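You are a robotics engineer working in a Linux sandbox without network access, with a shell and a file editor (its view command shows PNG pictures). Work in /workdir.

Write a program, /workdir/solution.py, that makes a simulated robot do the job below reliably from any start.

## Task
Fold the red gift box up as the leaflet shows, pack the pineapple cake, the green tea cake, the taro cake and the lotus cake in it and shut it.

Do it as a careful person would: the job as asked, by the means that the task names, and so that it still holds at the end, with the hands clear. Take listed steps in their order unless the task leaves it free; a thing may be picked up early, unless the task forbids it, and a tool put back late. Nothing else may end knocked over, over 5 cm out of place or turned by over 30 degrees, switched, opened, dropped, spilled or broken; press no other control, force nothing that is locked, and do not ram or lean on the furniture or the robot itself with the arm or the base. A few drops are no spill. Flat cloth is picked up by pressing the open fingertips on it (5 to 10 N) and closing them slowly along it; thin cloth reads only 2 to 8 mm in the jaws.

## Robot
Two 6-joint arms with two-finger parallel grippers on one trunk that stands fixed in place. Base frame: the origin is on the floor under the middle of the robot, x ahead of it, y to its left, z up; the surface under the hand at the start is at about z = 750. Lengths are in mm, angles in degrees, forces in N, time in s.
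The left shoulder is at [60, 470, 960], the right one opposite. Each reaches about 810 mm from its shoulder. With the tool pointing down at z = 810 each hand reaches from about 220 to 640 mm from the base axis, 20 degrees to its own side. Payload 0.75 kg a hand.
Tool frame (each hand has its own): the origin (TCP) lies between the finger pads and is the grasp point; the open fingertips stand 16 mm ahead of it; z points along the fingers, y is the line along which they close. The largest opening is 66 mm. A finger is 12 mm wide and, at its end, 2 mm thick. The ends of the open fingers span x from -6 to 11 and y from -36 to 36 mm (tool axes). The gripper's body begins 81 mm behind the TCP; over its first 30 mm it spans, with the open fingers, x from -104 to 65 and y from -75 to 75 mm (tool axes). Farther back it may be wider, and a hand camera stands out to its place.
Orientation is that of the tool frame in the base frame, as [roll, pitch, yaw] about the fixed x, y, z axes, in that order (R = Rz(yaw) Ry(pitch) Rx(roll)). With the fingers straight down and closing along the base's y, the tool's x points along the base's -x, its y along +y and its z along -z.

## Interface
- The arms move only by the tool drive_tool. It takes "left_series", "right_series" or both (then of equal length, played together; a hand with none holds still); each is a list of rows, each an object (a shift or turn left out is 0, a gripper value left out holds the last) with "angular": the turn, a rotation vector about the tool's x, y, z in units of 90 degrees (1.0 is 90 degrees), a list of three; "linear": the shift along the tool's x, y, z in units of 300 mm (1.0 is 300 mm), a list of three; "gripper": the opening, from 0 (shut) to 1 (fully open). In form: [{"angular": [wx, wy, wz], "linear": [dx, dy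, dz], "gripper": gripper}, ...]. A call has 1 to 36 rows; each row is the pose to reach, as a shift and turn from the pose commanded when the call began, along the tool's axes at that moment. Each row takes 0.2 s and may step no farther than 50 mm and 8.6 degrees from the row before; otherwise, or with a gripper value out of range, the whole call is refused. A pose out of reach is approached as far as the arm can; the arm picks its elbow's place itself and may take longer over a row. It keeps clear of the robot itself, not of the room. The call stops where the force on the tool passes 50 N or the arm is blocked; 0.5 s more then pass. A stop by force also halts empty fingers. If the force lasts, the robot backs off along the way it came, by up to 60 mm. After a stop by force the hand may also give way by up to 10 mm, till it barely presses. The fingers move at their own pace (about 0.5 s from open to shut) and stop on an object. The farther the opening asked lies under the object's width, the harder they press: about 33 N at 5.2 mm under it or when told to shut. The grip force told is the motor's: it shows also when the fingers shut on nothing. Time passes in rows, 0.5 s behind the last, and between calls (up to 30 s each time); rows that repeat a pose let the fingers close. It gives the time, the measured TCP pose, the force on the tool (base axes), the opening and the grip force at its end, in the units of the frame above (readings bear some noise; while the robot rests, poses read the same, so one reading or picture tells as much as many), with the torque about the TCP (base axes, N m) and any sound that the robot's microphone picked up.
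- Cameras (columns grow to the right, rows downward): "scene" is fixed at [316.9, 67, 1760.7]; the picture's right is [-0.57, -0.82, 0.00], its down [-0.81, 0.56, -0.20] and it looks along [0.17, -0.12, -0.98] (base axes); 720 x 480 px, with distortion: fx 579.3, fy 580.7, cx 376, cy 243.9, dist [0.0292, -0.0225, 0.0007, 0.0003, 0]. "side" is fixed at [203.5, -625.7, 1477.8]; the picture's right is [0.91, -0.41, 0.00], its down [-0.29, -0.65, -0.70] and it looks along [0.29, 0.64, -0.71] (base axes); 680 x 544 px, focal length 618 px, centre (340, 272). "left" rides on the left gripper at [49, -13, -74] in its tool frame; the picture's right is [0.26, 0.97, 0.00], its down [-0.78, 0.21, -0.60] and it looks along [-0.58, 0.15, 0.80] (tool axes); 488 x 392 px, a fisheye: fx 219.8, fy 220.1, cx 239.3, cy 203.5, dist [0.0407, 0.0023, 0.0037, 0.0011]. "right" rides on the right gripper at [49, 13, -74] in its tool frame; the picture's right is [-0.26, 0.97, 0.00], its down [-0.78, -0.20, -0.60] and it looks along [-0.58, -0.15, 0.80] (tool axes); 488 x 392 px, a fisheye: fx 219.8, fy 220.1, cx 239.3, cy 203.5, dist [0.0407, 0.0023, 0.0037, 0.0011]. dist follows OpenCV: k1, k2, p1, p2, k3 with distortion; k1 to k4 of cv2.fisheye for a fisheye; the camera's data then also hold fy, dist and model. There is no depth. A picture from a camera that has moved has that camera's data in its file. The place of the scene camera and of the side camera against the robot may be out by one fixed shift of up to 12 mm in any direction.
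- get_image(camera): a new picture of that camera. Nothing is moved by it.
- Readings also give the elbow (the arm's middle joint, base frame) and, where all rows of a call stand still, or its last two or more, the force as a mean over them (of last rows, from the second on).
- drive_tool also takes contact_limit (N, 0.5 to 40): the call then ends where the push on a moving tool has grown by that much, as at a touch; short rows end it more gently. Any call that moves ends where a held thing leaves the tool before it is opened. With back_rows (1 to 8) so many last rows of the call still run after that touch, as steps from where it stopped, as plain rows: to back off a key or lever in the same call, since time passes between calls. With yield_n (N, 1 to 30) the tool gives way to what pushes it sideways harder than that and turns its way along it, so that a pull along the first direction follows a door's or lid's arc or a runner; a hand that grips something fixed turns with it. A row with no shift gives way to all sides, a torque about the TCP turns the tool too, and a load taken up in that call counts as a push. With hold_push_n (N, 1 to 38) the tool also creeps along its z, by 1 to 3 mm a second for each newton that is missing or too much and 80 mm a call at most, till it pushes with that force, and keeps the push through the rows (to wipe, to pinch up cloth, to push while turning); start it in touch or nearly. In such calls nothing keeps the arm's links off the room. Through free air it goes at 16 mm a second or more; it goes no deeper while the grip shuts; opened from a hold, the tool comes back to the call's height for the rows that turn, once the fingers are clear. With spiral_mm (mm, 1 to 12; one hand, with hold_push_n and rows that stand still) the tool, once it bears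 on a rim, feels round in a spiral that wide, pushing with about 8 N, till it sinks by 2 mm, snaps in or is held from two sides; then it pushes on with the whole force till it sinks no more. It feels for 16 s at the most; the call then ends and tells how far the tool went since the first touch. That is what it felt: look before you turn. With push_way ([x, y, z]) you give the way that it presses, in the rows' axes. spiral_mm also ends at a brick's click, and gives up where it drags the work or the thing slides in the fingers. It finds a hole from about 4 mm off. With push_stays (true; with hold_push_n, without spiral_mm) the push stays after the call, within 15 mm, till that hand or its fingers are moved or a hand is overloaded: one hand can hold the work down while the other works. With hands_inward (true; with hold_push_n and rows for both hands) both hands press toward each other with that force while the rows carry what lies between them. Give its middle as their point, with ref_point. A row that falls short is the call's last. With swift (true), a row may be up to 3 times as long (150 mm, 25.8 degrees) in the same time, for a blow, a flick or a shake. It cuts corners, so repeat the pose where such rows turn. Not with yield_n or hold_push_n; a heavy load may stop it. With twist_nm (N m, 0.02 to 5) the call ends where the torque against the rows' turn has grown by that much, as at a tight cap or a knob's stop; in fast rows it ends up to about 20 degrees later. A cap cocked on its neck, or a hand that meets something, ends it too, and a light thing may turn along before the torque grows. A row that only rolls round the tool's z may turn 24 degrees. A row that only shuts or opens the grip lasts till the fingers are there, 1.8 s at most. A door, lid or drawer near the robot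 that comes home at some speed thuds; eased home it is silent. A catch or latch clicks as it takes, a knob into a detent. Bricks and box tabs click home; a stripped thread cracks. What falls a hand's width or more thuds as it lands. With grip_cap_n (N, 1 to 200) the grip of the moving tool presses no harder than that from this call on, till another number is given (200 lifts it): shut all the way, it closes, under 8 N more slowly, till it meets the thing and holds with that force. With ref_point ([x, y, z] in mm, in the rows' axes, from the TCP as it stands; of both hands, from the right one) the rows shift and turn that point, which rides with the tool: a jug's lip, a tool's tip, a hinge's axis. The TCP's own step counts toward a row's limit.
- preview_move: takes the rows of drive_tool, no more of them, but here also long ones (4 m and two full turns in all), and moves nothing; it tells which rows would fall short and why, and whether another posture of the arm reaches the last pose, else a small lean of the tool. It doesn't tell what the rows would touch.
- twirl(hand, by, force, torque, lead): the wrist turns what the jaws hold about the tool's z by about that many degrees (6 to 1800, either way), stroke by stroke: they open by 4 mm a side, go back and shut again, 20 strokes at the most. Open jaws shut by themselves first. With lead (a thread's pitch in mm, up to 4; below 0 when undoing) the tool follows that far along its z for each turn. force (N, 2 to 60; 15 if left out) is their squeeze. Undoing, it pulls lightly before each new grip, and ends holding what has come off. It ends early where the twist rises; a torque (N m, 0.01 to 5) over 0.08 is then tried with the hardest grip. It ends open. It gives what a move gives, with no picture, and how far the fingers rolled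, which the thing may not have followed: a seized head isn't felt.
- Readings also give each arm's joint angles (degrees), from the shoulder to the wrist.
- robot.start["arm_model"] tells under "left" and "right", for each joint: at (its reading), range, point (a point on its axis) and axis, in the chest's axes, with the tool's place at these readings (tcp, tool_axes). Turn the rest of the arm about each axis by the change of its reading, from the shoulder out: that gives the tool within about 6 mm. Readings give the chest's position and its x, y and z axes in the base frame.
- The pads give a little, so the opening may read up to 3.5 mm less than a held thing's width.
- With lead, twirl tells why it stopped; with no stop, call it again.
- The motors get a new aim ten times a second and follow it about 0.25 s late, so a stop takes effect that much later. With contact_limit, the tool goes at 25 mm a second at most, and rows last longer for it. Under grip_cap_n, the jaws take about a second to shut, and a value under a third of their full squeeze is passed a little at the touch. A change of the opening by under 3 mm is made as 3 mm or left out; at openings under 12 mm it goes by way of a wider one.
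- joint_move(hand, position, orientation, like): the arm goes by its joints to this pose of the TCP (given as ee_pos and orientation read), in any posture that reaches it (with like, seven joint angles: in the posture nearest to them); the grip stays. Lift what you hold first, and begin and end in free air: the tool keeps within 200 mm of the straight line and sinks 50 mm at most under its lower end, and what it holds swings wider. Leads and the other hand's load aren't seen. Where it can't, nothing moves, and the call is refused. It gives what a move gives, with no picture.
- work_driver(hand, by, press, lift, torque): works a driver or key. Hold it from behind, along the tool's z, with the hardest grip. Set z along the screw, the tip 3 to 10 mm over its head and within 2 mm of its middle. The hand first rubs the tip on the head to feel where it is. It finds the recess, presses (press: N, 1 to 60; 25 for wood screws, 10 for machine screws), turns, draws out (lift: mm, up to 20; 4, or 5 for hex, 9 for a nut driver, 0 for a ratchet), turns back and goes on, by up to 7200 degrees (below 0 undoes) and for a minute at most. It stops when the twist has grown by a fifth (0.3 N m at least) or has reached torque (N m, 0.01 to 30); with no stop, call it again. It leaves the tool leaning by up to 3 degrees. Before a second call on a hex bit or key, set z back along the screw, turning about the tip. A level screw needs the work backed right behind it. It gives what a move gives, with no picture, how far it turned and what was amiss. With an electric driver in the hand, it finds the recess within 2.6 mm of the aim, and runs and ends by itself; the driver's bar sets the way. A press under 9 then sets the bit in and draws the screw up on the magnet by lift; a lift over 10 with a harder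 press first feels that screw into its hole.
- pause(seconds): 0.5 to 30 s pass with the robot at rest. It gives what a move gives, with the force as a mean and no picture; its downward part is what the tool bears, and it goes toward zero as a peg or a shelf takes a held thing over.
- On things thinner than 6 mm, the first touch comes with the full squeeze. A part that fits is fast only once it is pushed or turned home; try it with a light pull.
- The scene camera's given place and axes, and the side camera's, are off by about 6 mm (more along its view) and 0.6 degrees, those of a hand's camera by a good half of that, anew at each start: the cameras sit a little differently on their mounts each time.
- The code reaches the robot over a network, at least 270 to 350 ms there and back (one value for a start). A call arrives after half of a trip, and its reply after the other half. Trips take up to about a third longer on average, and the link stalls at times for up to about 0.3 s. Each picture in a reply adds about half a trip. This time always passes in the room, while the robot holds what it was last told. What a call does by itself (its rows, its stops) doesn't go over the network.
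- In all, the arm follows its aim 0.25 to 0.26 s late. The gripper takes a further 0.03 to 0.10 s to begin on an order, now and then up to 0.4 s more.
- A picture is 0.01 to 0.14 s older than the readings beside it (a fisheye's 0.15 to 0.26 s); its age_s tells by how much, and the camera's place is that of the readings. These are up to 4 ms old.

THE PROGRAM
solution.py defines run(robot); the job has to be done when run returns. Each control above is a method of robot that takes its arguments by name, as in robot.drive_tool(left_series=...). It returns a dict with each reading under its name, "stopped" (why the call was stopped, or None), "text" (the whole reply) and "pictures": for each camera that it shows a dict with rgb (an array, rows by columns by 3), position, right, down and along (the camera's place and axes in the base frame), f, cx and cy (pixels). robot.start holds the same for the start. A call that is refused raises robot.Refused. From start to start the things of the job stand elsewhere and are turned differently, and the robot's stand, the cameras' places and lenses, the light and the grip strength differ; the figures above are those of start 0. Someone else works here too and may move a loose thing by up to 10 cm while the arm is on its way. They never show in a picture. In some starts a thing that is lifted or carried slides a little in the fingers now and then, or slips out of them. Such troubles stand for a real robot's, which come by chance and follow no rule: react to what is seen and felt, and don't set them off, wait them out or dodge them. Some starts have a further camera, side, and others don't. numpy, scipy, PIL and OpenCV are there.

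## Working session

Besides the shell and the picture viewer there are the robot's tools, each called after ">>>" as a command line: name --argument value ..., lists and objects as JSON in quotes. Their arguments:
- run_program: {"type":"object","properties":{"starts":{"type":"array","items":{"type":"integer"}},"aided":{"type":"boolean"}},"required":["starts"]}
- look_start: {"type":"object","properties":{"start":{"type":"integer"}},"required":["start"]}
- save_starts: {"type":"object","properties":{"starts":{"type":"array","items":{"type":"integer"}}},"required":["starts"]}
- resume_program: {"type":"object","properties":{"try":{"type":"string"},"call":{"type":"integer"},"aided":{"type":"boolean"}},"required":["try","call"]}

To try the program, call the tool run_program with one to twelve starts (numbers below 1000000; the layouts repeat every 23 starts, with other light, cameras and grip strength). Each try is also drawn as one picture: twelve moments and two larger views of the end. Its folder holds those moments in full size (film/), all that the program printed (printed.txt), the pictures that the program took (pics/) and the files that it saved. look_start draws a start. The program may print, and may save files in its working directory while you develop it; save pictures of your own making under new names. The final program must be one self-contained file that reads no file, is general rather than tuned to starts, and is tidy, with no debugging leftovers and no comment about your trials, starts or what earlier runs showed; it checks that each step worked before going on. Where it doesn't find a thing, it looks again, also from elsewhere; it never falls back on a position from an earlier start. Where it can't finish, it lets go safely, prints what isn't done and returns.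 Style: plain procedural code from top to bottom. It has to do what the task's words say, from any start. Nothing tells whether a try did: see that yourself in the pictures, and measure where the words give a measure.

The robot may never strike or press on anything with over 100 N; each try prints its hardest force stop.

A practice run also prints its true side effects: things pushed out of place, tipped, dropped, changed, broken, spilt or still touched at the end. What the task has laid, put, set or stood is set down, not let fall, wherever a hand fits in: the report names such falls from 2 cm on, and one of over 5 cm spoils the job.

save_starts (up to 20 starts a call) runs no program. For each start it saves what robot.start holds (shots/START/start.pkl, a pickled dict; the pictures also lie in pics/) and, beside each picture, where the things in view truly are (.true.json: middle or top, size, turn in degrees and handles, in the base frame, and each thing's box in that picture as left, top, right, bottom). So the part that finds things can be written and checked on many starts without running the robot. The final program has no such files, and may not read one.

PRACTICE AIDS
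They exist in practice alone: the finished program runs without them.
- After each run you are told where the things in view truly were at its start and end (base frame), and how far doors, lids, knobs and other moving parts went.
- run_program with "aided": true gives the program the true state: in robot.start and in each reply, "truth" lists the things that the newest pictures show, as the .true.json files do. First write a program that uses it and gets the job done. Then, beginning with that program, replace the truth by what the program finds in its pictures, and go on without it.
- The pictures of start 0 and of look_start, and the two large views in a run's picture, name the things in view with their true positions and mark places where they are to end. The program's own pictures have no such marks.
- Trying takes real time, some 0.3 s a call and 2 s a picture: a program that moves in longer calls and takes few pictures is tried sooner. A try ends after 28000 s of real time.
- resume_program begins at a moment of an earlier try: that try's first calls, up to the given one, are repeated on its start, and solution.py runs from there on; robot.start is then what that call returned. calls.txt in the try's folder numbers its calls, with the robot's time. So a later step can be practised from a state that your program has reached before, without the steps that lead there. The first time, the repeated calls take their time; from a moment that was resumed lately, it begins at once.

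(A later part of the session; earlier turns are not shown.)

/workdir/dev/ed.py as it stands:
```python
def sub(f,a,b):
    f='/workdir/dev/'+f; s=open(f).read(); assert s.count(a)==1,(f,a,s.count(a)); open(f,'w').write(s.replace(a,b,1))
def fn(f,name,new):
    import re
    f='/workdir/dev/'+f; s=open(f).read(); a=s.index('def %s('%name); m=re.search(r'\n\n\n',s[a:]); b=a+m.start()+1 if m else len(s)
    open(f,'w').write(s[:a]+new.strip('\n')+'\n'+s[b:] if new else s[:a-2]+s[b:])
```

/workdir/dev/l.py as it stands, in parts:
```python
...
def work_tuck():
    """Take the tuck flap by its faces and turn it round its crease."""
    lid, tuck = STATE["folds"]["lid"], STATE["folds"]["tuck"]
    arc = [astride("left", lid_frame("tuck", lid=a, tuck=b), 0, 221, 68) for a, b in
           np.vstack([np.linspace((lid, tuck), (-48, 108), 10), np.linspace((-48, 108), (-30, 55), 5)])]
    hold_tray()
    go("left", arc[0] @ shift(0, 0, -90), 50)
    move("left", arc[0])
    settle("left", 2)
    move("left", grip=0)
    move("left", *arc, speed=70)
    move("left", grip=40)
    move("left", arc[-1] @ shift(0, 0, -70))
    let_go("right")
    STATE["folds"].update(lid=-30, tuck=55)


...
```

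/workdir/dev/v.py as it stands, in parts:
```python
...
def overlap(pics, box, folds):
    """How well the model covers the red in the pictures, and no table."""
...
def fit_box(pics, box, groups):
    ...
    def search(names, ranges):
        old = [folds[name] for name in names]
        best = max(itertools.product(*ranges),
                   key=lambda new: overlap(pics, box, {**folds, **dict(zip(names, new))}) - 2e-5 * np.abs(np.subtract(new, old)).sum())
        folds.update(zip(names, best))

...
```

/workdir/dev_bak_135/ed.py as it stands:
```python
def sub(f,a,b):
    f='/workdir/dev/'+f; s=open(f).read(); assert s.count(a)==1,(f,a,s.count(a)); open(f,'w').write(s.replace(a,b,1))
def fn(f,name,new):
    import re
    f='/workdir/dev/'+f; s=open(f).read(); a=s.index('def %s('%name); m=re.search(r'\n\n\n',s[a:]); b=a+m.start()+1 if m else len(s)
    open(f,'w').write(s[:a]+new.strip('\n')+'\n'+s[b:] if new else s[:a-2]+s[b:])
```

```bash
cd /workdir/dev && cat z.py && cat an46.py && cat chk.sh mk.sh t.sh r.sh
```

```text
# ---------------------------------------------------------------- the job

def find_blank():
    for _ in range(3):
        STATE["box"] = max((search_blank(snap(name), 750) for name in STATE["fixed"]), key=FIRST)[1]
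        STATE.update(views=[], places=[])
        good = survey()
        if min(good[hand] for hand in HANDS) >= 4:
            return
    raise Trouble("the flat box isn't found")


def clear_bench():
    """Choose the place to work at, and set the cakes that lie in the way aside."""
    find_table(find_cakes(TINTS))
    STATE["nearest"] = next((x for x in range(362, 450, 5) if on_table((x, 0), 65)), 450)
    x = max(STATE["nearest"], min((STATE["box"] @ MIDDLE)[0, 3] - 25, 405))
    lid = np.sign(STATE["box"][1, 1])
    STATE["bench"] = level(x, -30 * lid, STATE["box"][2, 3], np.pi * (lid < 0))
    for _ in range(10):
        names = [name for name, (top, _) in STATE["cakes"].items() if in_the_way(top[:2, 3])]
        if not names:
            return
        name = min(names, key=lambda name: STATE["cakes"][name][0][0, 3])
        if not attempt(park, name):
            find_cakes([name])
    raise Trouble("the cakes can't be moved out of the way")


def away(goal):
    """How far the box is from a pose."""
    return np.linalg.norm(untwist(inv(goal) @ STATE["box"]) * [1, 1, 1, 200, 200, 200])


def place_blank():
    """Drag the blank to the bench, or a little nearer; where the fingertips slip on it, push it by its edge."""
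    step, fallback, goal = drag_blank, push_blank, STATE["bench"]
    look()
    for limit in np.interp(range(18), [7, 17], [34, 70]):
        before = STATE["box"]
        if away(shift(np.clip(before[0, 3], STATE["nearest"], goal[0, 3]) - goal[0, 3], 0, 0) @ goal) < limit:
            return
        done = attempt(step, goal)
        expected = away(before)
        look()
        if not done or away(before) < 0.35 * expected:
            step, fallback = fallback, step
    raise Trouble("the flat box doesn't slide into place")


def raise_wall(name):
    s = np.sign(STATE["box"][1, 1])
    behind, before = HANDS[::int(s)]
    for _ in range(7):
        folds = STATE["folds"]
        if folds[name] > 63:
            return
        if folds["back"] + folds["lid"] < 15:
            attempt(raise_lid, behind)
            look("back lid", "tuck")
        elif name == "front":
            attempt(lift_front_wall if folds["front"] < 15 else press_front_wall, before, s)
            look("front", "fear+", "fear-", "lid")
        else:
            attempt(press_back_wall, behind, s)
            look("back lid", "tuck", "bear+", "bear-")
    raise Trouble("the %s wall doesn't stay up" % name)


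def face_box():
    """See that the box stands between the arms with its lid toward the robot."""
    goal = level(max(407, STATE["bench"][0, 3]), 0, STATE["box"][2, 3], np.pi / 2)
    for limit in (17, 22, 26, 30):
        if away(goal) < limit:
            return
        attempt(turn_box, goal)
        look()
    raise Trouble("the box doesn't turn")


def work_ears(hand, names):
    hold(other(hand), -32 * SIDE[hand], 0)
    for name in names:
        fold_ear(hand, name)
    let_go(other(hand))


def fold_ears(hand, n):
    for _ in range(4):
        names = [name for name in ("fear" + n, "bear" + n) if STATE["folds"][name] < 70]
        if not names:
            return
        face_box()
        attempt(work_ears, hand, names)
        look("front", "back", *names)
    raise Trouble("the ears don't stay in")


def work_side(hand, n):
    holder, far = other(hand), "+-"[n == "+"]
    angles = [STATE["folds"][name + n] for name in ("outer", "top", "inner")]
    if angles[0] < 25:
        hold(holder, -32 * SIDE[hand], 0)
        if sum(angles) < 12:
            pry(hand, crease("inner" + n) @ shift(-3, 0, 0), 54.2, 76)
        elif sum(angles) < 28:
            raise_side(hand, n)
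        else:
            lift_side(hand, n)
        let_go(holder)
    elif STATE["folds"]["outer" + far] > 80:
        hold(holder, -38 * SIDE[hand], -18, 20)
        roll_side(hand, n)
        step_back(holder)
        latch_side(hand, n)
    else:
        straight_up = angles[1] + angles[2] < 65
        if straight_up:
            square_walls(hand, n)
        roll_side(hand, n, held=straight_up)
        latch_side(hand, n)


def fold_side(hand, n):
    names = [name + n for name in ("outer", "top", "inner", "fear", "bear")]
    for _ in range(9):
        face_box()
        STATE["heard"] = []
        attempt(work_side, hand, n)
        if not STATE["heard"]:
            STATE["folds"]["top" + n] = min(35, STATE["folds"]["top" + n])
        look("outer%s inner%s" % (n, n), "front", "back")
        if STATE["heard"] and STATE["folds"]["outer" + n] > 80:
            STATE["folds"].update(dict.fromkeys(names, 90))
            STATE["loose"] -= set(names)
            return
    raise Trouble("a side wall doesn't click in")


def pack_cakes():
    look()
    names = sorted(TINTS, key=lambda name: STATE["cakes"][name][0][1, 3])
    for name, (u, v) in zip(names, ((-30, -17), (-30, 25), (30, -17), (30, 25))):
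        for _ in range(4):
            attempt(pack, name, u, v)
            if packed(u, v):
                break
            find_cakes([name])
        else:
            raise Trouble("the %s cake isn't packed" % name)


def fold_flaps():
    goal = level(max(430, STATE["bench"][0, 3]), 25, STATE["box"][2, 3], np.pi / 2)
    for _ in range(10):
        folds = STATE["folds"]
        wings = [(hand, name) for hand, name in zip(HANDS, ("wing+", "wing-")) if folds[name] < 72]
        if away(goal) > 19:
            attempt(bring, goal)
            look()
        elif wings and folds["tuck"] < 25:
            attempt(work_wing, *wings[0])
            look("lid", wings[0][1])
        elif folds["tuck"] < 35:
            attempt(work_tuck)
            look("lid tuck")
        else:
            return
    raise Trouble("the lid's flaps don't stay folded")


def shut_lid():
    for _ in range(4):
        fold_flaps()
        pressed = attempt(work_lid)
        look("lid tuck")
        if pressed and STATE["folds"]["lid"] > 81:
            return
    raise Trouble("the lid doesn't stay shut")


def run(robot):
    job = [("find the flat box", find_blank), ("find the cakes and make room", clear_bench), ("bring the flat box to hand", place_blank),
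           ("raise the front wall", raise_wall, "front"), ("raise the back wall", raise_wall, "back"),
           ("turn the left ears in", fold_ears, "left", "+"), ("turn the right ears in", fold_ears, "right", "-"),
           ("roll the left side wall in", fold_side, "left", "+"), ("roll the right side wall in", fold_side, "right", "-"),
           ("press the side walls home", press_tops), ("pack the cakes", pack_cakes), ("shut the lid", shut_lid)]
    begin(robot)
    while job and attempt(*job[0][1:]):
        job.pop(0)
    if job:
        print("Not done: %s." % "; ".join(map(FIRST, job)))
    else:
        print("The box is folded, packed and shut.")
import sys,json,glob,os,time,re; sys.path.insert(0,'/workdir')
from solution import *
import builtins
print=builtins.print
for d in sorted(glob.glob('/workdir/runs/146_*'))[int(sys.argv[1])::2]:
    out=[]
    for f in sorted(glob.glob(d+'/pk*.pkl')):
        pics,T,st,_,ex=pickle.load(open(f,'rb'))
        if not ex or not any(' ' in g for g in ex[1]): continue
        (box,folds),groups=ex
        latched={n for n in folds if folds[n]==90}
        STATE.update(box=box,folds=folds,loose={n for n in folds if st['folds'][n]!=folds[n]})
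        update_box(pics,groups)
        tr={SHORT[n[13:]]:t['now'] for n,t in T.items() if 'now' in t}
        for n in groups[0].split():
            if abs(st['folds'][n]-STATE['folds'][n])>3 or abs(tr.get(n,STATE['folds'][n])-STATE['folds'][n])>9: out.append('%s %s %s: %.0f->%.0f'%(f[-6:-4],n,tr.get(n),st['folds'][n],STATE['folds'][n]))
    print(d[-4:],out,flush=True)
#!/bin/bash
cd /workdir/dev; ./mk.sh e24.py; python3 lint.py; python3 mock.py | grep -i "trouble\|error\|EXC\|line " | head; ./mk.sh ${1:-e12.py}
#!/bin/bash
cd /workdir/dev; cat k.py b.py m.py c.py v.py t.py $(ls -U s.py p.py l.py z.py 2>/dev/null) dbg.py $1 > ../solution.py; python3 -m py_compile ../solution.py
#!/bin/bash
# troubles and outcome of every start of a run: t.sh 109
for d in /workdir/runs/$1_*; do echo "== ${d##*/} sides $(grep -c '^>> [0-9]* work_side' $d/log.txt) lids $(grep -c '^>> [0-9]* work_lid' $d/log.txt) steps $(grep -c '^>> [0-9]' $d/log.txt) $(grep '^>> w' $d/log.txt | tr -d '>\n')"; grep "TROUBLE\|^The box\|^Not\|Error\|crack\|thud" $d/log.txt | sed "s/; the commanded pose[^[]*/ /; s/, 'send:[0-9]*'//g; s/, 'move:[0-9]*'//g" | cut -c1-170; done
#!/bin/bash
# short log of one run dir: r.sh 081_start2 [width]
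cat /workdir/runs/$1/log.txt | grep -v "^look\|near\|CHECKP\|   ! .*stopped\|^> survey" | sed 's/^#\([0-9]*\) look:/#\1/' | awk '/^>>/{printf "%s ",$0;next}{print}' | sed 's/>> //g; s/  */ /g' | cut -c1-${2:-190} | head -90
```

```bash
cd /workdir/dev && cat m.py && cat t.py
```

```text
# ---------------------------------------------------------------- moving the arms

TIP = shift(2.5, 0, 16)
MASSES = [(1, 0.79, [20, 0, 226]), (2, 0.32, [0, 0, 106]), (3, 0.41, [0, 0, 251]), (4, 0.12, [0, 0, 47]),
          (5, 0.85, [-17, 0, 109])]
STIFFNESS = np.array([75.0, 340.0, 270.0, 70.0, 90.0, 15.0])
SAG = np.radians([0, 0.145, 0.09, 0.4, 0.3, 0])
DRAG = np.radians([0.16, 0.33, 0.42, 0.2, 0.2, 0.25])
DRAG_BY_LOAD = np.radians([0, 0.058, 0, 0, 0, 0])
HOME = np.radians([10, -5, 95, 0, 80, 0])
LOWEST = np.radians([-100, -95, 16, -160, 7, -165])
HIGHEST = np.radians([120, 67, 170, 160, 120, 165])

STATE = {}
ARM = {}


class Trouble(Exception):
    """A step could not be done."""


def jacobian(hand, q, point=None, frames=None):
    """Shift (mm) and turn of a point on the arm for each radian of each joint."""
    frames = frames or links(hand, q)
    point = (frames[6] @ TIP)[:3, 3] if point is None else point
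    lines = np.array([frames[i][:3, 1] if i in (1, 2, 4) else -SIDE[hand] * frames[i][:3, 2] for i in range(6)])
    return np.c_[np.cross(lines, point - np.array([F[:3, 3] for F in frames[:6]])), lines].T


def weight_torque(hand, q):
    frames = links(hand, q)
    return sum(-9.81e-3 * mass * jacobian(hand, q, apply(frames[k], at), frames)[2] * (np.arange(6) <= k)
               for k, mass, at in MASSES)


def tip_pose(hand, q=None):
    """Where the fingertips truly are."""
    arm = ARM[hand]
    return arm["base"] @ links(hand, (arm["q"] if q is None else q) + arm["offsets"])[6] @ TIP


def joints_for(hand, T):
    q = solve_joints(hand, inv(ARM[hand]["base"]) @ T @ inv(TIP))
    if q is None or np.any(q < LOWEST) or np.any(q > HIGHEST):
        raise Trouble("a place is out of the %s hand's reach %s" % (hand, q is not None and np.degrees(q)))
    return q - ARM[hand]["offsets"]


def note(reply):
    STATE["reply"] = reply
    for hand in HANDS:
        q = read_joints(reply, hand)
        miss = read_pose(reply, hand)[:3, 3] - links(hand, q)[6][:3, 3]
        J = jacobian(hand, q)[:3]
        ARM[hand]["q"] = q + J.T @ np.linalg.solve(J @ J.T + 1e4 * np.eye(3), miss)
    return reply


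def jump(hand, q):
    """Go to a posture by the joints. This also makes the commanded pose known again."""
    T = links(hand, q)[6]
    note(STATE["robot"].joint_move(hand=hand, position=T[:3, 3].tolist(),
                                   orientation=Rot.from_matrix(T[:3, :3]).as_euler("xyz", degrees=True).tolist()))
    ARM[hand].update(command=T, wanted=q, aim=tip_pose(hand, q), lean=np.zeros(6), trim=np.zeros(6), force=np.zeros(3),
                     guessed=False)


def command_for(hand, T, force):
    """The pose to command so that the soft arm, with its sag and friction, gets to T and pushes there."""
    arm = ARM[hand]
    q = joints_for(hand, T)
    load = weight_torque(hand, q)
    arm["lean"] = np.clip(arm["lean"] + (q - arm["wanted"]) / np.radians(0.1), -1, 1)
    arm.update(wanted=q, aim=T, force=force)
    push = jacobian(hand, q)[:3].T @ force / 1000 / STIFFNESS
    return links(hand, q - SAG * load + arm["lean"] * (DRAG + DRAG_BY_LOAD * np.abs(load)) + push + arm["trim"])[6]


def blend(A, B, t):
    step = untwist(inv(A) @ B)
    return A @ twist(step * t)


def send(commands, **options):
    """Play lists of (commanded pose, opening), one list a hand. Card that gives way in the jaws doesn't end them."""
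    count = max(len(rows) for rows in commands.values())
    queue = [{hand: rows[min(i, len(rows) - 1)] for hand, rows in commands.items()} for i in range(count)]
    while queue:
        part, series = [], {hand + "_series": [] for hand in queue[0]}
        last = {hand: ARM[hand]["command"] for hand in queue[0]}
        while queue and len(part) < 36:
            steps = [untwist(inv(last[hand]) @ queue[0][hand][0]) for hand in last]
            n = 1 + int(max(max(np.linalg.norm(v[:3]) / 45, np.linalg.norm(v[3:]) / np.radians(8)) for v in steps))
            row = {hand: (blend(last[hand], T, 1 / n), grip) for hand, (T, grip) in queue[0].items()}
            ways = {hand: untwist(inv(ARM[hand]["command"]) @ row[hand][0]) / np.repeat([300, np.pi / 2], 3) for hand in last}
            if max(np.linalg.norm(v.reshape(2, 3), axis=1).max() for v in ways.values()) > 0.97:
                break
            for hand, v in ways.items():
                series[hand + "_series"].append({"linear": v[:3].tolist(), "angular": v[3:].tolist(), "gripper": float(row[hand][1] / 66)})
                last[hand] = row[hand][0]
            part.append(row)
            queue = queue[n == 1:]
        reply = note(STATE["robot"].drive_tool(**series, **options))
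        STATE["heard"] += [line for line in reply["text"].splitlines() if "click" in line]
        for hand in last:
            ARM[hand]["command"], ARM[hand]["grip"] = part[-1][hand]
        if reply["stopped"]:
            held = {hand: (arm["command"], arm["grip"]) for hand, arm in ARM.items()}
            for hand, arm in ARM.items():
                arm.update(command=links(hand, arm["q"] - SAG * weight_torque(hand, arm["q"]))[6], guessed=True)
            slip = re.search(r"row (\d+).*held thing left", reply["stopped"])
            if STATE["carrying"] or not slip:
                raise Trouble(reply["stopped"])
            queue = [{**held, **row} for row in part[int(slip[1]) - 1:] + queue]


def route(hand, poses, speed=100, grip=None, force=(0, 0, 0)):
    """Commands along straight lines through the given fingertip poses, at a speed in mm/s."""
    arm = ARM[hand]
    poses = [arm["aim"]] + list(poses)
    steps = [untwist(inv(A) @ B) for A, B in zip(poses, poses[1:])]
    ends = np.cumsum([max(np.linalg.norm(v[:3]), 120 * np.linalg.norm(v[3:]), 1e-6) for v in steps])
    n = max(2, int(np.ceil(ends[-1] / (0.2 * speed))))
    marks = np.linspace(0, ends[-1], n + 1)[1:]
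    if ends[-1] / n > 5:
        marks = np.r_[marks[:-1], ends[-1] - np.array([0.35, 0.08, 0]) * ends[-1] / n]
    before, rows = arm["force"], []
    for k, t in enumerate(np.interp(marks, np.r_[0, ends], np.arange(len(poses)))):
        i = min(int(t), len(steps) - 1)
        push = before + (np.asarray(force) - before) * min(1, (k + 1) / 2)
        rows.append((command_for(hand, blend(poses[i], poses[i + 1], t - i), push), arm["grip"] if grip is None else grip))
    return rows


def move(hand, *poses, speed=100, grip=None, force=(0, 0, 0), **options):
    send({hand: route(hand, poses or [ARM[hand]["aim"]], speed, grip, force)}, **options)


def settle(hand, within=1.0):
    """In free air, work off what friction has left between the fingertips and their aim."""
    arm = ARM[hand]
    for _ in range(3):
        if np.linalg.norm(tip_pose(hand)[:3, 3] - arm["aim"][:3, 3]) < within:
            break
        miss = arm["wanted"] - arm["q"]
        off = np.abs(miss) * np.linalg.norm(jacobian(hand, arm["q"])[:3], axis=0) > 0.4 * within
        behind = off & (miss * arm["lean"] > 0) & (np.abs(arm["lean"]) > 0.9)
        arm["trim"] = np.clip(arm["trim"] + np.where(behind, miss, 0), -0.01, 0.01)
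        arm["lean"] = np.where(off, np.sign(miss), arm["lean"])
        move(hand)


def swing(hand, q, grip=None):
    """Commands that take the arm to a posture by its joints, without letting the fingertips dip on the way."""
    start = ARM[hand]["wanted"]
    poses = [tip_pose(hand, between) for between in np.linspace(start, q, 2 + int(np.max(np.abs(q - start)) / np.radians(5)))]
    lowest = min(poses[0][2, 3], poses[-1][2, 3], 900)
    ARM[hand]["trim"] = np.zeros(6)
    return route(hand, [shift(0, 0, max(0, lowest - T[2, 3])) @ T for T in poses[1:]], 170, grip)


def straight(hand, T):
    """Poses on the straight line to T, turned the way round that the wrist can go."""
    ends = ARM[hand]["aim"][:3, 3], T[:3, 3]
    postures = np.linspace(ARM[hand]["wanted"], joints_for(hand, T), 9)
    return [pose(tip_pose(hand, q)[:3, :3], p) for q, p in zip(postures, np.linspace(*ends, 9))]


def recover():
    """Let go, draw both hands back from whatever they touch, and take up the home posture."""
    for hand in HANDS:
        ARM[hand].update(wanted=ARM[hand]["q"], aim=tip_pose(hand), force=np.zeros(3))
    if STATE["carrying"]:
        (hand, T), STATE["carrying"] = STATE["carrying"], None
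        with contextlib.suppress(Trouble, STATE["robot"].Refused):
            if note(STATE["robot"].pause(seconds=2.5))[hand + "_grip_width"] > 15:
                move(hand, shift(0, 0, 75 + (T - tip_pose(hand))[2, 3]) @ tip_pose(hand))
                move(hand, *straight(hand, shift(0, 0, 75) @ T), T)
    widths = {hand: STATE["reply"][hand + "_grip_width"] for hand in HANDS}
    for back in (0, 70):
        for hand in HANDS:
            with contextlib.suppress(Trouble, STATE["robot"].Refused):
                T = ARM[hand]["aim"]
                if T[2, 3] < 960:
                    move(hand, shift(0, 0, 2 + back / 3) @ T @ shift(0, 0, -back), grip=min(66, widths[hand] + 22) * (widths[hand] > 0.7))
    for hand in HANDS:
        jump(hand, HOME)
    send({hand: swing(hand, HOME, 66) for hand in HANDS}, grip_cap_n=200)


def attempt(step, *args):
    """Do a step; where it goes wrong, let go and say so."""
    try:
        step(*args)
        return True
    except (Trouble, STATE["robot"].Refused) as why:
        print("%s: %s" % (step.__name__, why))
        recover()
        return False


def begin(robot):
    STATE.update(robot=robot, heard=[], fixed={}, views=[], folds=dict(FLAT), loose=set(), cakes={}, carrying=None)
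    for hand in HANDS:
        mount = inv(read_pose(robot.start, hand) @ TIP) @ camera_pose(robot.start["pictures"][hand])
        ARM[hand] = dict(base=np.eye(4), offsets=np.zeros(6), given_mount=mount, mount=mount, grip=66.0)
    for name in ("scene", "side"):
        if name in robot.start["pictures"]:
            STATE["fixed"][name] = camera_pose(robot.start["pictures"][name])
    for hand in HANDS:
        jump(hand, HOME)


# ---------------------------------------------------------------- placing the hands

UP, AHEAD = np.array([0, 0, 1.0]), np.array([1.0, 0, 0])


def axes(z, x):
    z = unit(z)
    y = unit(np.cross(z, x))
    return np.c_[np.cross(y, z), y, z]


def tool(p, z, x):
    return STATE["box"] @ pose(axes(z, x), p)


HAND_CORNERS = np.array([(x, s * y, z) for s in (1, -1) for x, y, z in
                         ((-30, 75, -97), (22, 75, -97), (-107, 22, -108), (-107, 22, -152), (63, 26, -85), (0, 36, 0))])


def reachable(hand, T):
    """Whether the arm gets there, with the hand clear of the robot's own platform."""
    corners = apply(T, HAND_CORNERS)
    if np.any((corners[:, 0] < 224) & (corners[:, 2] < 860)):
        return False
    try:
        return joints_for(hand, T)[4] > np.radians(15)
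    except Trouble:
        return False


def leaning(hand, p, least=20, trail=(0, 0, 0)):
    """A fingertip pose at p with the hand leaning to its own side, as little as the reach allows, and toward trail."""
    for tilt in range(least, 56, 5):
        for ahead in (0, 0.2, 0.4):
            T = pose(axes(np.subtract([ahead, -SIDE[hand] * np.tan(np.radians(tilt)), -1], trail), -AHEAD), p)
            if T[2, 2] < -0.67 and reachable(hand, shift(8, -8 * SIDE[hand], -5) @ T) and reachable(hand, shift(0, 0, 40) @ T):
                return T
    return None


def watching(hand):
    """A posture beside the box from which the hand's camera sees all of it."""
    middle = STATE["box"][:3, 3]
    eye = np.array([middle[0] - 30, middle[1] + 230 * SIDE[hand], middle[2] + 270])
    view = axes(middle + [0, 0, 30] - eye, -SIDE[hand] * AHEAD)
    return joints_for(hand, pose(view, eye) @ turn(0, np.radians(-12)) @ inv(ARM[hand]["mount"]))


def stand_aside():
    rows = {hand: swing(hand, watching(hand), 66) for hand in HANDS}
    send({hand: rows[hand] + rows[hand][-1:] for hand in HANDS})
    for hand in HANDS:
        if ARM[hand]["guessed"]:
            jump(hand, watching(hand))


def look(*groups):
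    """Stand aside, take a picture with every camera, and bring the model of the box up to date."""
    if not attempt(stand_aside):
        stand_aside()
    STATE["pics"] = [snap(name) for name in HANDS + tuple(STATE["fixed"])]
    return update_box(STATE["pics"], groups)


def find_table(pics):
    """Map how far each place lies inside the table's edge."""
    z = STATE["box"][2, 3]
    pale = sum(from_above(pic, np.float32(redness(pic)[1].min(2) > 0.6), z, 5.0) for pic in pics)
    plan = cv2.morphologyEx(np.uint8(pale > 1.5), cv2.MORPH_OPEN, np.ones((7, 7)))
    hull = cv2.fillConvexPoly(np.zeros_like(plan), cv2.convexHull(cv2.findNonZero(plan)), 1)
    STATE["table"] = 5.0 * cv2.distanceTransform(hull, cv2.DIST_L2, 5)


def on_table(p, margin):
    return STATE["table"][np.clip(p[0] / 5, 0, 179).astype(int), np.clip(p[1] / 5 + 150, 0, 299).astype(int)] >= margin


MIDDLE = shift(0, 42, 0)


def drag_blank(goal):
    """Drag the flat blank toward a pose, with the fingertips of both hands pressed on it."""
    spots = [(u, v) for v, wide in ((-80, 110), (-30, 180), (30, 180), (80, 110), (130, 70), (175, 100), (235, 50))
             for u in np.linspace(-wide, wide, 1 + wide // 20)]
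    start = STATE["box"] @ MIDDLE
    way = untwist(inv(start) @ goal @ MIDDLE)
    for share in (1, 0.7, 0.5, 0.35, 0.2):
        path = [start @ twist(way * share * t) @ inv(MIDDLE) for t in np.linspace(0, 1, 7)]
        tracks = [np.array([apply(T, [u, v, CARD + 1]) for T in path]) for u, v in spots]
        tracks = [P for P in tracks if all(295 < p[0] < max(goal[0, 3] + 160, start[0, 3] + 60) and on_table(p, 20) for p in P)]
        usable = [[P for P in tracks if all(leaning(hand, p) is not None for p in P)] for hand in HANDS]
        pairs = [(np.min(P[:, 1] - Q[:, 1]), P, Q) for P in usable[0] for Q in usable[1]]
        apart, *pair = max(pairs, key=lambda pair: pair[0], default=[0])
        if apart > 170:
            break
    else:
        raise Trouble("the flat box can't be reached with both hands")
    poses = {hand: [leaning(hand, p) for p in P] for hand, P in zip(HANDS, pair)}
    send({hand: swing(hand, joints_for(hand, shift(0, 0, 40) @ poses[hand][0]), 0) for hand in HANDS})
    send({hand: route(hand, poses[hand][:1], 50) + route(hand, poses[hand][:1], force=-8 * UP) for hand in HANDS})
    send({hand: [(command_for(hand, blend(A, B, t), 2 * unit(B[:3, 3] - A[:3, 3]) - 8 * UP), 0)
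                 for A, B in zip(poses[hand], poses[hand][1:]) for t in (0.33, 0.67, 1)] for hand in HANDS}, contact_limit=30)
    send({hand: route(hand, [poses[hand][-1]]) + route(hand, [shift(0, 0, 40) @ poses[hand][-1]]) for hand in HANDS})
    STATE["box"] = path[-1]


def make_pushes():
    """Strokes of a fingertip against the blank's edge: its track, and the shift and turn of the blank's middle.

    Places are complex numbers in the blank's own axes; each stroke has nine steps."""
    half = [(0 - 96j, 1j), (45 - 107j, 1j), (95 - 104j, 1j), (152 - 51j, 1j), (183 - 49j, 1j), (152 + 51j, -1j), (183 + 49j, -1j),
            (0 + 258j, -1j), (38 + 258j, -1j), (135 - 72j, -1), (135 + 72j, -1), (200 - 33j, -1), (200, -1), (200 + 33j, -1),
            (120 + 171j, -1), (72 + 223j, -1)]
    pushes = []
    for point, inward in half + [(-np.conj(point), -np.conj(inward)) for point, inward in half]:
        for slant, length in itertools.product((-0.3, 0.01, 0.3), (20, 35, 55, 80, 110, 150)):
            lever, way = point - 42j - 4 * inward, inward * np.exp(1j * slant)
            spin = (np.conj(lever) * way).imag / 115 ** 2
            turns = np.exp(1j * spin * np.linspace(0, length, 9) / abs(way + 1j * spin * lever))
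            shifts = way * (turns - 1) / (1j * spin)
            pushes.append([shifts + turns * lever - 9 * inward * (np.arange(9) == 0), shifts, turns])
    return np.transpose(pushes, (1, 0, 2))


PUSHES = make_pushes()
CORNERS = np.array([complex(u, v - 42) for outline in OUTLINES.values() for u, v in outline if np.hypot(u, v - 42) > 165])


def rate_pushes(place, facing, goal, farthest):
    """For each stroke from a pose of the blank: how far from the goal it ends, its hand, its track and its end."""
    track, middle, turns = place + facing * PUSHES[0], place + facing * PUSHES[1], facing * PUSHES[2]
    aim = np.clip(middle[:, -1].real, STATE["nearest"], goal[0, 3]) + 1j * goal[1, 3]
    miss = np.hypot(np.abs(middle[:, -1] - aim), 200 * np.angle(turns[:, -1] / complex(*goal[:2, 0])))
    free = on_table((track.real, track.imag), 15) & (track.real > 292) & (track.real < farthest + 150)
    free &= on_table((middle.real, middle.imag), 45) & (middle.real < farthest + 20)
    for top, _ in STATE["cakes"].values():
        cake = (complex(*top[:2, 3]) - middle[:, 2::2]) / turns[:, 2::2]
        free[:, 2::2] &= np.abs(cake[..., None] - CORNERS).min(2) > 45
        free &= np.abs(track - complex(*top[:2, 3])) > 60
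    ease = []
    for hand in HANDS:
        ray = track - complex(60, 470 * SIDE[hand])
        outward = np.diff(np.abs(ray)) / np.abs(np.diff(ray))
        ease.append(np.minimum(0.6 - outward.max(1), (680 - np.abs(ray).max(1)) / 200))
    miss[~free.all(1) | (np.max(ease, 0) < 0)] = np.inf
    return miss, np.argmax(ease, 0), track, middle[:, -1], turns[:, -1]


def push_blank(goal):
    """Push the flat blank by its edge toward a pose, with the first of the few strokes that lead nearest.

    The fingertips trail behind the hand, so that they don't wedge against the table."""
    start, goal = STATE["box"] @ MIDDLE, goal @ MIDDLE
    farthest = max(start[0, 3], goal[0, 3] + 25)
    miss, hands, tracks, places, facings = rate_pushes(complex(*start[:2, 3]), complex(*start[:2, 0]), goal, farthest)
    plans = beam = [(miss[i], i, places[i], facings[i]) for i in np.argsort(miss)[:max(1, np.isfinite(miss).sum())]]
    for toll in (14, 24, 32):
        longer = []
        for _, first, *end in beam:
            further, _, _, *ends = rate_pushes(*end, goal, farthest)
            longer += [(further[i] + toll, first, ends[0][i], ends[1][i]) for i in np.argsort(further)[:6]]
        beam = sorted(longer, key=FIRST)[:100]
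        plans = plans + beam
    best = min(plans, key=lambda plan: plan[0] + 0.1 * miss[plan[1]])[1]
    hand = HANDS[hands[best]]
    points = np.array([(p.real, p.imag, start[2, 3]) for p in tracks[best]])
    way = unit(points[-1] - points[0])
    for trail in (0.4, 0.2, 0):
        poses = [leaning(hand, p, 0, trail * way) for p in points]
        if np.isfinite(miss[best]) and all(T is not None for T in poses):
            break
    else:
        raise Trouble("the flat box is out of reach")
    poses = [shift(0, 0, 5 * abs(T[2, 0]) - 1) @ T for T in poses]
    send({hand: swing(hand, joints_for(hand, shift(0, 0, 40) @ poses[0]), 0), other(hand): swing(other(hand), HOME)})
    move(hand, poses[0], speed=40, force=-1.5 * UP)
    move(hand, *poses, speed=25, force=1.5 * (way - UP), contact_limit=20)
    move(hand, shift(0, 0, 40) @ poses[-1])
    STATE["box"] = level(places[best].real, places[best].imag, start[2, 3], np.angle(facings[best])) @ inv(MIDDLE)
```

```bash
cd /workdir/dev && ./r.sh 146_start1029 220 | sed -n 20,90p; ls /workdir/runs/146_start1029/ | grep ck | tr '\n' ' '; cat e45.py; cat e47.py; cat dbg.py
```

```text
533 work_side left + w 8.3 #17 fear-=33 outer+=49 top+=37 | box 336 -3 746 76 t0
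592 turn_box #18 | box 408 -7 746 90 t0
606 work_side left + TROUBLE the side wall isn't in the fingers ['work_side:1747', 'roll_side:1142']
#19 trouble: back=80 bear+=122 bear-=78 fear+=128 front=80 inner+=102 outer+=73 top+=12 | box 386 -44 746 82 t0
#20 inner+=73 outer+=49 top+=33 | box 386 -48 746 82 t0
635 turn_box #21 bear+=86 fear+=80 | box 408 -8 746 89 t0
649 work_side left + TROUBLE the side wall isn't in the fingers ['work_side:1747', 'roll_side:1142']
#22 trouble: bear+=139 bear-=73 fear+=140 front=86 inner+=110 outer+=82 top+=2 | box 391 -37 746 82 t0
#23 bear+=83 inner+=72 top+=24 | box 391 -40 746 82 t0
TROUBLE a side wall doesn't click in ['fold_side:1764']
#24 trouble: | box 391 -40 746 82 t0
Not done: roll the left side wall in; roll the right side wa
102.ck 120.ck 136.ck 149.ck 166.ck 180.ck 196.ck 2.ck 212.ck 229.ck 241.ck 259.ck 312.ck 322.ck 376.ck 388.ck 44.ck 444.ck 456.ck 520.ck 533.ck 54.ck 542.ck 592.ck 606.ck 635.ck 649.ck 71.ck 85.ck 91.ck end.ck _s1=send
def send(c,**o):
    f=[x.name for x in traceback.extract_stack()]
    if f[-2]=='roll_side':
        n=max(map(len,c.values()))
        for a in range(0,n,12):
            _s1({h:r[min(a,len(r)-1):a+12] for h,r in c.items()},**o); where('left');where('right'); peek('roll',('right','left'))
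        return
    _s1(c,**o)
    if f[-2]=='hold_ears' or f[-3]=='square_walls' and f[-2]=='move': where('left');where('right'); peek('sq',('right','left'))
def main(robot):
    auto(robot,RUNS); STATE['heard']=[]
    attempt(work_side,'left','+')
RUNS=['133_start1020/275','116_start1003/275']
def press_fold(hand, n, grasp):
    def rep(s): where('left',s);where('right'); peek(s,('left','right'))
    press = pose(axes([-0.79 * SIDE[hand], 0.43, -0.43], -UP), [82 * SIDE[hand], -37, 67]) @ shift(0, 0, 10)
    presser, path = other(hand), way_round(hand, grasp, press)
    slide_box(hand, grasp, path)
    tip_side(hand, n, grasp, 13, 6)
    T = STATE["box"] @ press
    aside = shift(0, 60 * SIDE[presser], 10) @ T @ shift(0, 0, -25)
    go(presser, aside, 0)
    move(presser, shift(0, 0, 10) @ T)
    settle(presser)
    STATE['x']=(grasp,T,aside,path); checkpoint('%d'%STATE['robot'].n); log('ck',STATE['robot'].n)
    move(presser, T, speed=25, force=-15 * UP)
    move(presser, T, speed=25, force=-38 * UP); rep('38 full')
    tip_side(hand, n, grasp, 13, 22); rep('push22')
    tip_side(hand, n, grasp, 21, 22); rep('tip21')
    move(presser, T, speed=25, force=-45 * UP); rep('45')
    move(hand, force=-22 * UP, grip_cap_n=10); rep('cap10')
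def main(robot):
    auto(robot,RUNS); STATE['heard']=[]
    square_walls('left','+'); roll_side('left','+')
    grasp = inv(STATE["box"]) @ ARM['left']["aim"]
    grasp[::2, 3] = 85, (tip_pose('left') - STATE["box"])[2, 3]
    tip_side('left','+',grasp,14,15); tip_side('left','+',grasp,0,0); step_back('right'); press_fold('left','+',grasp)
RUNS= ['116_start1003/275']

# ---- debug helpers
import pickle, time, traceback
def log(*a):
    with open('log.txt','a') as f: __import__('builtins').print(*a,file=f)
np.set_printoptions(suppress=True,linewidth=200,precision=1)
SHORT={'front wall':'front','back wall':'back','lid':'lid','tuck flap':'tuck'}
for _s,_n in (('right','+'),('left','-')):
    for _a,_b in (('outer wall','outer'),('wall top','top'),('inner wall','inner'),('front ear','fear'),('back ear','bear'),('lid wing','wing')): SHORT[_s+' '+_a]=_b+_n
class Counted:
    def __init__(s,r,n=0): s.r=r; s.n=n; s.start=r.start; s.truth={}; s.Refused=getattr(r,"Refused",KeyError)
    def __getattr__(s,k):
        def f(**kw):
            s.n+=1; r=getattr(s.r,k)(**kw)
            if k in('drive_tool','joint_move','pause'):
                for l in r['text'].splitlines():
                    if not l.startswith(('clock','left_','right_','chest','left joints allow','right joints allow','stops so far')): log('   !',s.n,l)
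            if k=='get_image':
                for t in r.get('truth',[]): s.truth[t['name']]=t
            return r
        return f
def checkpoint(name):
    st={k:v for k,v in STATE.items() if k not in('robot','views','pics')}
    pickle.dump((st,ARM,STATE['robot'].n),open(name+'.ck','wb')); name.isdigit() or log("CHECKPOINT",name,"call",STATE["robot"].n)
def restore(robot,path):
    st,arm,n=pickle.load(open('/workdir/runs/'+path+'.ck','rb')); STATE.update(st); ARM.update(arm); STATE['robot']=Counted(robot,n); STATE['views']=[]; STATE.setdefault('loose',{n for n in STATE['folds'] if n not in STATE.get('latched',[]) and n[:3]!='top'}); STATE['folds']={**FLAT,**STATE['folds']}; STATE['carrying']=False; STATE.setdefault('nearest',362); STATE['talk']=0; [a.setdefault('guessed',False) for a in ARM.values()]
_k=[0]; _last={}
def peek(label,cams=('left','right','scene','side'),pics=None,extra=None):
    rb=STATE['robot']; ims=[]
    if not pics: rb.truth={}; pics=[snap(c) for c in cams if c in HANDS or c in STATE['fixed']]
    pics=[{k:v for k,v in p.items() if k not in('red','even','votes')} for p in pics]
    for p in pics:
        im=p['rgb']; c=p['name']
        if c not in HANDS:
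            m=apply(inv(p['pose'])@STATE['box'],[0,30,50]); u=project(p,m); s=400/(p['f']*400/m[2])
            im=cv2.warpAffine(im,np.array([[s,0,240-s*u[0]],[0,s,196-s*u[1]]]),(480,392),flags=cv2.INTER_CUBIC)
        ims.append((255*(im/255.)**0.7).astype(np.uint8))
    im=np.ascontiguousarray(np.hstack(ims)); cv2.putText(im,'%d %s'%(_k[0],label),(5,20),0,0.7,(0,0,255),2)
    cv2.imwrite('pk%02d.png'%_k[0],im[...,::-1])
    T=rb.truth; b=T.get('red gift box')
    pickle.dump((pics,T,{k:v for k,v in STATE.items() if k in('box','folds')},{h:(tip_pose(h),ARM[h]['q'],ARM[h]['grip']) for h in HANDS},extra),open('pk%02d.pkl'%_k[0],'wb'))
    log('#%d %s:'%(_k[0],label),' '.join('%s=%.0f'%x for x in sorted((SHORT[n[13:]],t['now']) for n,t in T.items() if 'now' in t and abs(t['now']-_last.get(n,0))>1.5)), '| box',b and '%d %d %d %d t%d'%(*b['centre'],b['yaw'],b['tilt'])); _k[0]+=1
    _last.update({n:t['now'] for n,t in T.items() if 'now' in t and abs(t['now']-_last.get(n,0))>1.5})
def where(h,label=''):
    with open('wh.pkl','ab') as f: pickle.dump((h,label,solve_joints(h,ARM[h]['command']),ARM[h]['q'],STATE['reply'][h+'_contact_force'],STATE['reply'][h+'_torque']),f)
    B=STATE['box']; r=STATE['reply']
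    log('  ',label,h[0],'at',(inv(B)@tip_pose(h))[:3,3],'aim',(inv(B)@ARM[h]['aim'])[:3,3],'F',np.array(r[h+'_contact_force'])@B[:3,:3],'w',r[h+'_grip_width'])
def print(*a,**k):
    if str(a[:1])[2:].startswith(('Not done','The box is')): log(a[0][:60])
    if k or str(a[:1])=="('EXC',)" or "MOCK" in globals() or "TR" in globals() or "bad" in globals(): __import__("builtins").print(*a,**k)
real_run=run
def run(robot):
    try: main(robot)
    except Exception: log(traceback.format_exc()[-700:]); print('EXC')
    checkpoint('end')
_look=look
def look(*s):
    if 'MOCK' in globals():
        send({h:swing(h,watching(h),66) for h in HANDS}); return 1
    rb=STATE['robot']; rb.truth={}; before=(STATE['box'],dict(STATE['folds'])); t0=time.process_time(); r=_look(*s); B=STATE['box']
    log('look %.2f (%.0fs) box'%(r,time.process_time()-t0),B[:3,3],'%.1f'%np.degrees(np.arctan2(B[1,0],B[0,0])),'moved',untwist(inv(before[0])@B)[[0,1,5]]*[1,1,57.3],' '.join('%s=%.0f'%(n,a) for n,a in sorted(STATE['folds'].items()) if abs(a)>2))
    peek('look',pics=STATE['pics'],extra=(before,s)); return r
_send0=send
def send(commands,**o):
    k=STATE.get('talk')
    if not k: return _send0(commands,**o)
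    n=max(map(len,commands.values()))
    for i in range(0,n,k):
        _send0({h:r[min(i,len(r)-1):i+k] for h,r in commands.items()},**o)
        for h in commands: where(h)
        if STATE.get('cams'): peek('t',STATE['cams'])
def traced(f,show=lambda r:''):
    def g(*a,**k):
        r=f(*a,**k); log('>',f.__name__,*[x for x in a if isinstance(x,str)],show(r),'call',STATE['robot'].n); return r
    g.__name__=f.__name__; return g
_attempt=attempt
def attempt(step,*a):
    def f(*a):
        try: step(*a)
        except Exception as e: log('TROUBLE',re.sub('the force on the tool passed its|\\(the readings.*','',str(e)),[x.name+':%d'%x.lineno for x in traceback.extract_tb(e.__traceback__)[1:]]); peek('trouble'); raise
    f.__name__=step.__name__
    if step is not stand_aside: checkpoint('%d'%STATE['robot'].n); log(">>",STATE["robot"].n,step.__name__,*[x for x in a if isinstance(x,str)])
    return _attempt(f,*a)
survey=traced(survey,str)
def cake_err(name,fit):
    t=STATE['robot'].truth.get(name+' cake')
    if not fit: return 'None'
    if not t: return str(fit[0][:2,3])
    return '%s err %s %.0f %s'%(fit[0][:2,3].round(),fit[0][:2,3]-t['centre'][:2],(np.degrees(np.arctan2(fit[0][1,0],fit[0][0,0]))-t['yaw']+90)%180-90,'' if fit[1]==FACES[0] else fit[1])
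def lean(p): return {k:v for k,v in p.items() if k not in('red','even','votes')}
_find_cakes=find_cakes
def find_cakes(names):
    t=time.process_time(); pics=_find_cakes(names)
    log('found (%.0fs, %d pics)'%(time.process_time()-t,len(pics)),*[n[0]+cake_err(n,STATE['cakes'][n]) for n in names])
    pickle.dump(([lean(p) for p in pics],STATE['box'],STATE['robot'].truth),open('over%d.pkl'%STATE['robot'].n,'wb')); return pics
_check_cake=check_cake
def check_cake(pic,name,xy,reach=22):
    r=_check_cake(pic,name,xy,reach)
    if reach==22:
        log('  near',name,cake_err(name,r and r[1:])); pickle.dump((lean(pic),name,xy,STATE['box'],STATE['robot'].truth),open('near%d.pkl'%STATE['robot'].n,'wb'))
    return r
_latch=latch_side
def latch_side(hand,n):
    log('>> w',STATE['reply'][hand+'_grip_width']); checkpoint('%d'%STATE['robot'].n); _latch(hand,n)
def auto(robot,runs):
    t=lambda r:float(open('/workdir/runs/%s/calls.txt'%r.split('/')[0]).read().splitlines()[int(r.split('/')[1])-1].split()[1])
    r=min(runs,key=lambda r:abs(t(r)-robot.start['clock'])); log(r); restore(robot,r)
_lg=let_go
def let_go(h,*a):
    if traceback.extract_stack()[-2].name=='press_lid': where(h,'lid')
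    _lg(h,*a)
```

```bash
cd /workdir/dev && PYTHONPATH=. python3 - <<'E'
from ed import *
sub('v.py','''        old = [folds[name] for name in names]
        best = max(itertools.product(*ranges),
                   key=lambda new: overlap(pics, box, {**folds, **dict(zip(names, new))}) - 2e-5 * np.abs(np.subtract(new, old)).sum())
''','''        old, trust = [folds[name] for name in names], [5e-4 if name == "tuck" else 2e-5 for name in names]
        best = max(itertools.product(*ranges),
                   key=lambda new: overlap(pics, box, {**folds, **dict(zip(names, new))}) - np.abs(np.subtract(new, old)) @ trust)
''')
sub('l.py','STATE["folds"].update(lid=-30, tuck=55)','STATE["folds"].update(lid=-30, tuck=50)')
E
./chk.sh && echo built; (python3 an46.py 0 > /tmp/a0 2>&1 &  python3 an46.py 1 > /tmp/a1 2>&1; wait); cat /tmp/a0 /tmp/a1
```

```text
undefined set() unused set()
built
1018 ['19 inner+ 8.1: 18->18', '22 inner- 8.9: 35->35']
1023 ['15 inner- 100.8: 84->84', '25 tuck 88.2: 102->102']
1025 ['14 inner- 98.0: 84->84']
1027 ['19 inner- 10.2: 32->32', '20 inner- 99.3: 84->84']
1029 ['10 inner+ 9.6: 25->25', '13 inner+ 72.5: 77->85']
1022 ['15 inner- 100.8: 84->84', '24 tuck 51.1: 26->54', '25 tuck 52.4: 26->56', '26 tuck 53.5: 26->56', '27 tuck 54.2: 26->57', '28 tuck 54.9: 26->58', '29 tuck 55.5: 26->59', '30 tuck 56.1: 26->59']
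1024 ['14 inner- 100.5: 84->84']
1026 ['26 tuck 48.8: 34->51', '28 tuck 88.0: 99->98']
1028 ['15 inner- 101.1: 84->84']
2019 ['11 inner+ 100.6: 84->84', '14 inner- 95.0: 84->84', '25 tuck 48.9: 27->49', '26 tuck 50.9: 29->51', '27 tuck 51.9: 28->53', '28 tuck 53.2: 28->53', '29 tuck 54.0: 28->54', '30 tuck 54.7: 28->55', '31 tuck 55.5: 28->56']
```

```bash
cd /workdir/dev && ./r.sh 146_start1029 220 | sed -n 1,20p; grep -n "^>> w" -B3 -A8 /workdir/runs/146_start1029/log.txt | cut -c1-220 | head -40
```

```text
2 find_blank 44 clear_bench found (14s, 8 pics) p[494. 253.] err [-8.6 6.7] 0 g[457. 376.] err [-5.7 6.3] 0 t[ 355. -216.] err [-0.8 3.3] 0 l[ 415. -290.] err [0. 5.5] 1 
54 park taro 71 park pineapple 85 place_blank #0 | box 398 -68 746 -11 t0
91 drag_blank #1 | box 384 -37 746 -2 t0
102 raise_wall front 102 raise_lid left #2 lid=27 | box 384 -36 746 -2 t0
120 lift_front_wall right #3 front=34 lid=21 | box 382 -32 746 -1 t0
136 press_front_wall right #4 fear+=-32 fear-=-32 front=80 | box 384 -29 746 -1 t0
149 raise_wall back 149 press_back_wall left #5 back=80 bear+=-36 bear-=-36 lid=-46 | box 384 -30 746 -1 t0
166 fold_ears left + 166 turn_box #6 bear+=-29 | box 409 -6 746 89 t0
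180 work_ears left #7 bear+=86 fear+=79 | box 409 -5 746 89 t0
196 fold_ears right - 196 work_ears right #8 bear-=84 fear-=80 | box 409 -5 746 89 t0
212 fold_side left + 212 work_side left + #9 inner+=8 top+=6 | box 409 -6 746 89 t0
229 work_side left + #10 inner+=10 outer+=48 top+=16 | box 409 -6 746 89 t0
241 work_side left + w 8.5 #11 inner+=72 top+=39 | box 405 -5 746 89 t0
312 work_side left + w 8.1 #12 | box 400 -5 746 89 t0
376 work_side left + w 8.3 #13 | box 395 -6 746 89 t0
444 work_side left + w 7.9 TROUBLE stopped in row 1 (right hand): limit at 50 N ['work_side:1748', 'latch_side:1925', 'latch_side:1212', 'release:1275', 'move:380', 'send:1887', 'send:357']
#14 trouble: back=85 bear+=88 fear+=88 fear-=67 front=85 inner+=88 outer+=83 top+=47 | box 391 2 746 89 t0
#15 bear+=86 fear+=79 inner+=72 outer+=49 top+=39 | box 389 -8 746 89 t0
520 turn_box #16 outer+=48 | box 408 -4 746 89 t0
533 work_side left + w 8.3 #17 fear-=33 outer+=49 top+=37 | box 336 -3 746 76 t0
45-look 0.85 (1s) box [407.    0.5 744.9] 89.6 moved [ 0.2 -0.1 -0.2] back=69 bear+=87 bear-=88 fear+=79 fear-=83 front=73 inner+=25 lid=-45 outer+=50
46-#10 look: inner+=10 outer+=48 top+=16 | box 409 -6 746 89 t0
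47->> 241 work_side left +
48:>> w 8.5
49-look 0.84 (1s) box [403.6   0.6 744.9] 89.5 moved [ 0.1  3.4 -0.2] back=77 bear+=89 bear-=87 fear+=88 fear-=83 front=82 inner+=78 lid=-47 outer+=49 top+=35
50-#11 look: inner+=72 top+=39 | box 405 -5 746 89 t0
51->> 312 work_side left +
52:>> w 8.1
53-look 0.84 (1s) box [398.4   0.6 744.9] 89.7 moved [-0.   5.2  0.2] back=77 bear+=89 bear-=87 fear+=88 fear-=83 front=82 inner+=77 lid=-48 outer+=49 top+=35
54-#12 look:  | box 400 -5 746 89 t0
55->> 376 work_side left +
56:>> w 8.3
57-look 0.85 (1s) box [393.7  -0.  744.9] 89.8 moved [-0.7  4.7  0.1] back=77 bear+=90 bear-=87 fear+=88 fear-=82 front=82 inner+=77 lid=-48 outer+=50 top+=35
58-#13 look:  | box 395 -6 746 89 t0
59->> 444 work_side left +
60:>> w 7.9
61-   ! 503 stopped in row 1 (right hand): the force on the tool passed its limit at 50 N (the readings are from after the stop); the commanded pose is now the measured one
62-TROUBLE stopped in row 1 (right hand):  limit at 50 N  ['work_side:1748', 'latch_side:1925', 'latch_side:1212', 'release:1275', 'move:380', 'send:1887', 'send:357']
63-#14 trouble: back=85 bear+=88 fear+=88 fear-=67 front=85 inner+=88 outer+=83 top+=47 | box 391 2 746 89 t0
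64-look 0.84 (1s) box [387.4  -2.  744.9] 89.3 moved [-2.   6.2 -0.5] back=77 bear+=89 bear-=87 fear+=88 fear-=71 front=82 inner+=78 lid=-48 outer+=49 top+=35
65-#15 look: bear+=86 fear+=79 inner+=72 outer+=49 top+=39 | box 389 -8 746 89 t0
66->> 520 turn_box
67-look 0.84 (0s) box [406.4   2.2 744.9] 89.6 moved [ 2.2  0.6 -0.4] back=75 bear+=89 bear-=88 fear+=87 fear-=69 front=82 inner+=76 lid=-48 outer+=48 top+=35 tuck=-2
68-#16 look: outer+=48 | box 408 -4 746 89 t0
69->> 533 work_side left +
70:>> w 8.3
71-look 0.83 (1s) box [334.5   2.1 744.9] 76.2 moved [ -0.6  71.9 -13.4] back=77 bear+=89 bear-=87 fear+=91 fear-=39 front=81 inner+=74 lid=-49 outer+=49 top+=35 tuck=-4
72-#17 look: fear-=33 outer+=49 top+=37 | box 336 -3 746 76 t0
73->> 592 turn_box
74-look 0.84 (0s) box [406.1  -0.8 744.9] 90.1 moved [-0.8  0.9  0.1] back=75 bear+=88 bear-=88 fear+=89 fear-=34 front=82 inner+=75 lid=-48 outer+=48 top+=35
75-#18 look:  | box 408 -7 746 90 t0
76->> 606 work_side left +
77-TROUBLE the side wall isn't in the fingers ['work_side:1747', 'roll_side:1142']
78-#19 trouble: back=80 bear+=122 bear-=78 fear+=128 front=80 inner+=102 outer+=73 top+=12 | box 386 -44 746 82 t0
```

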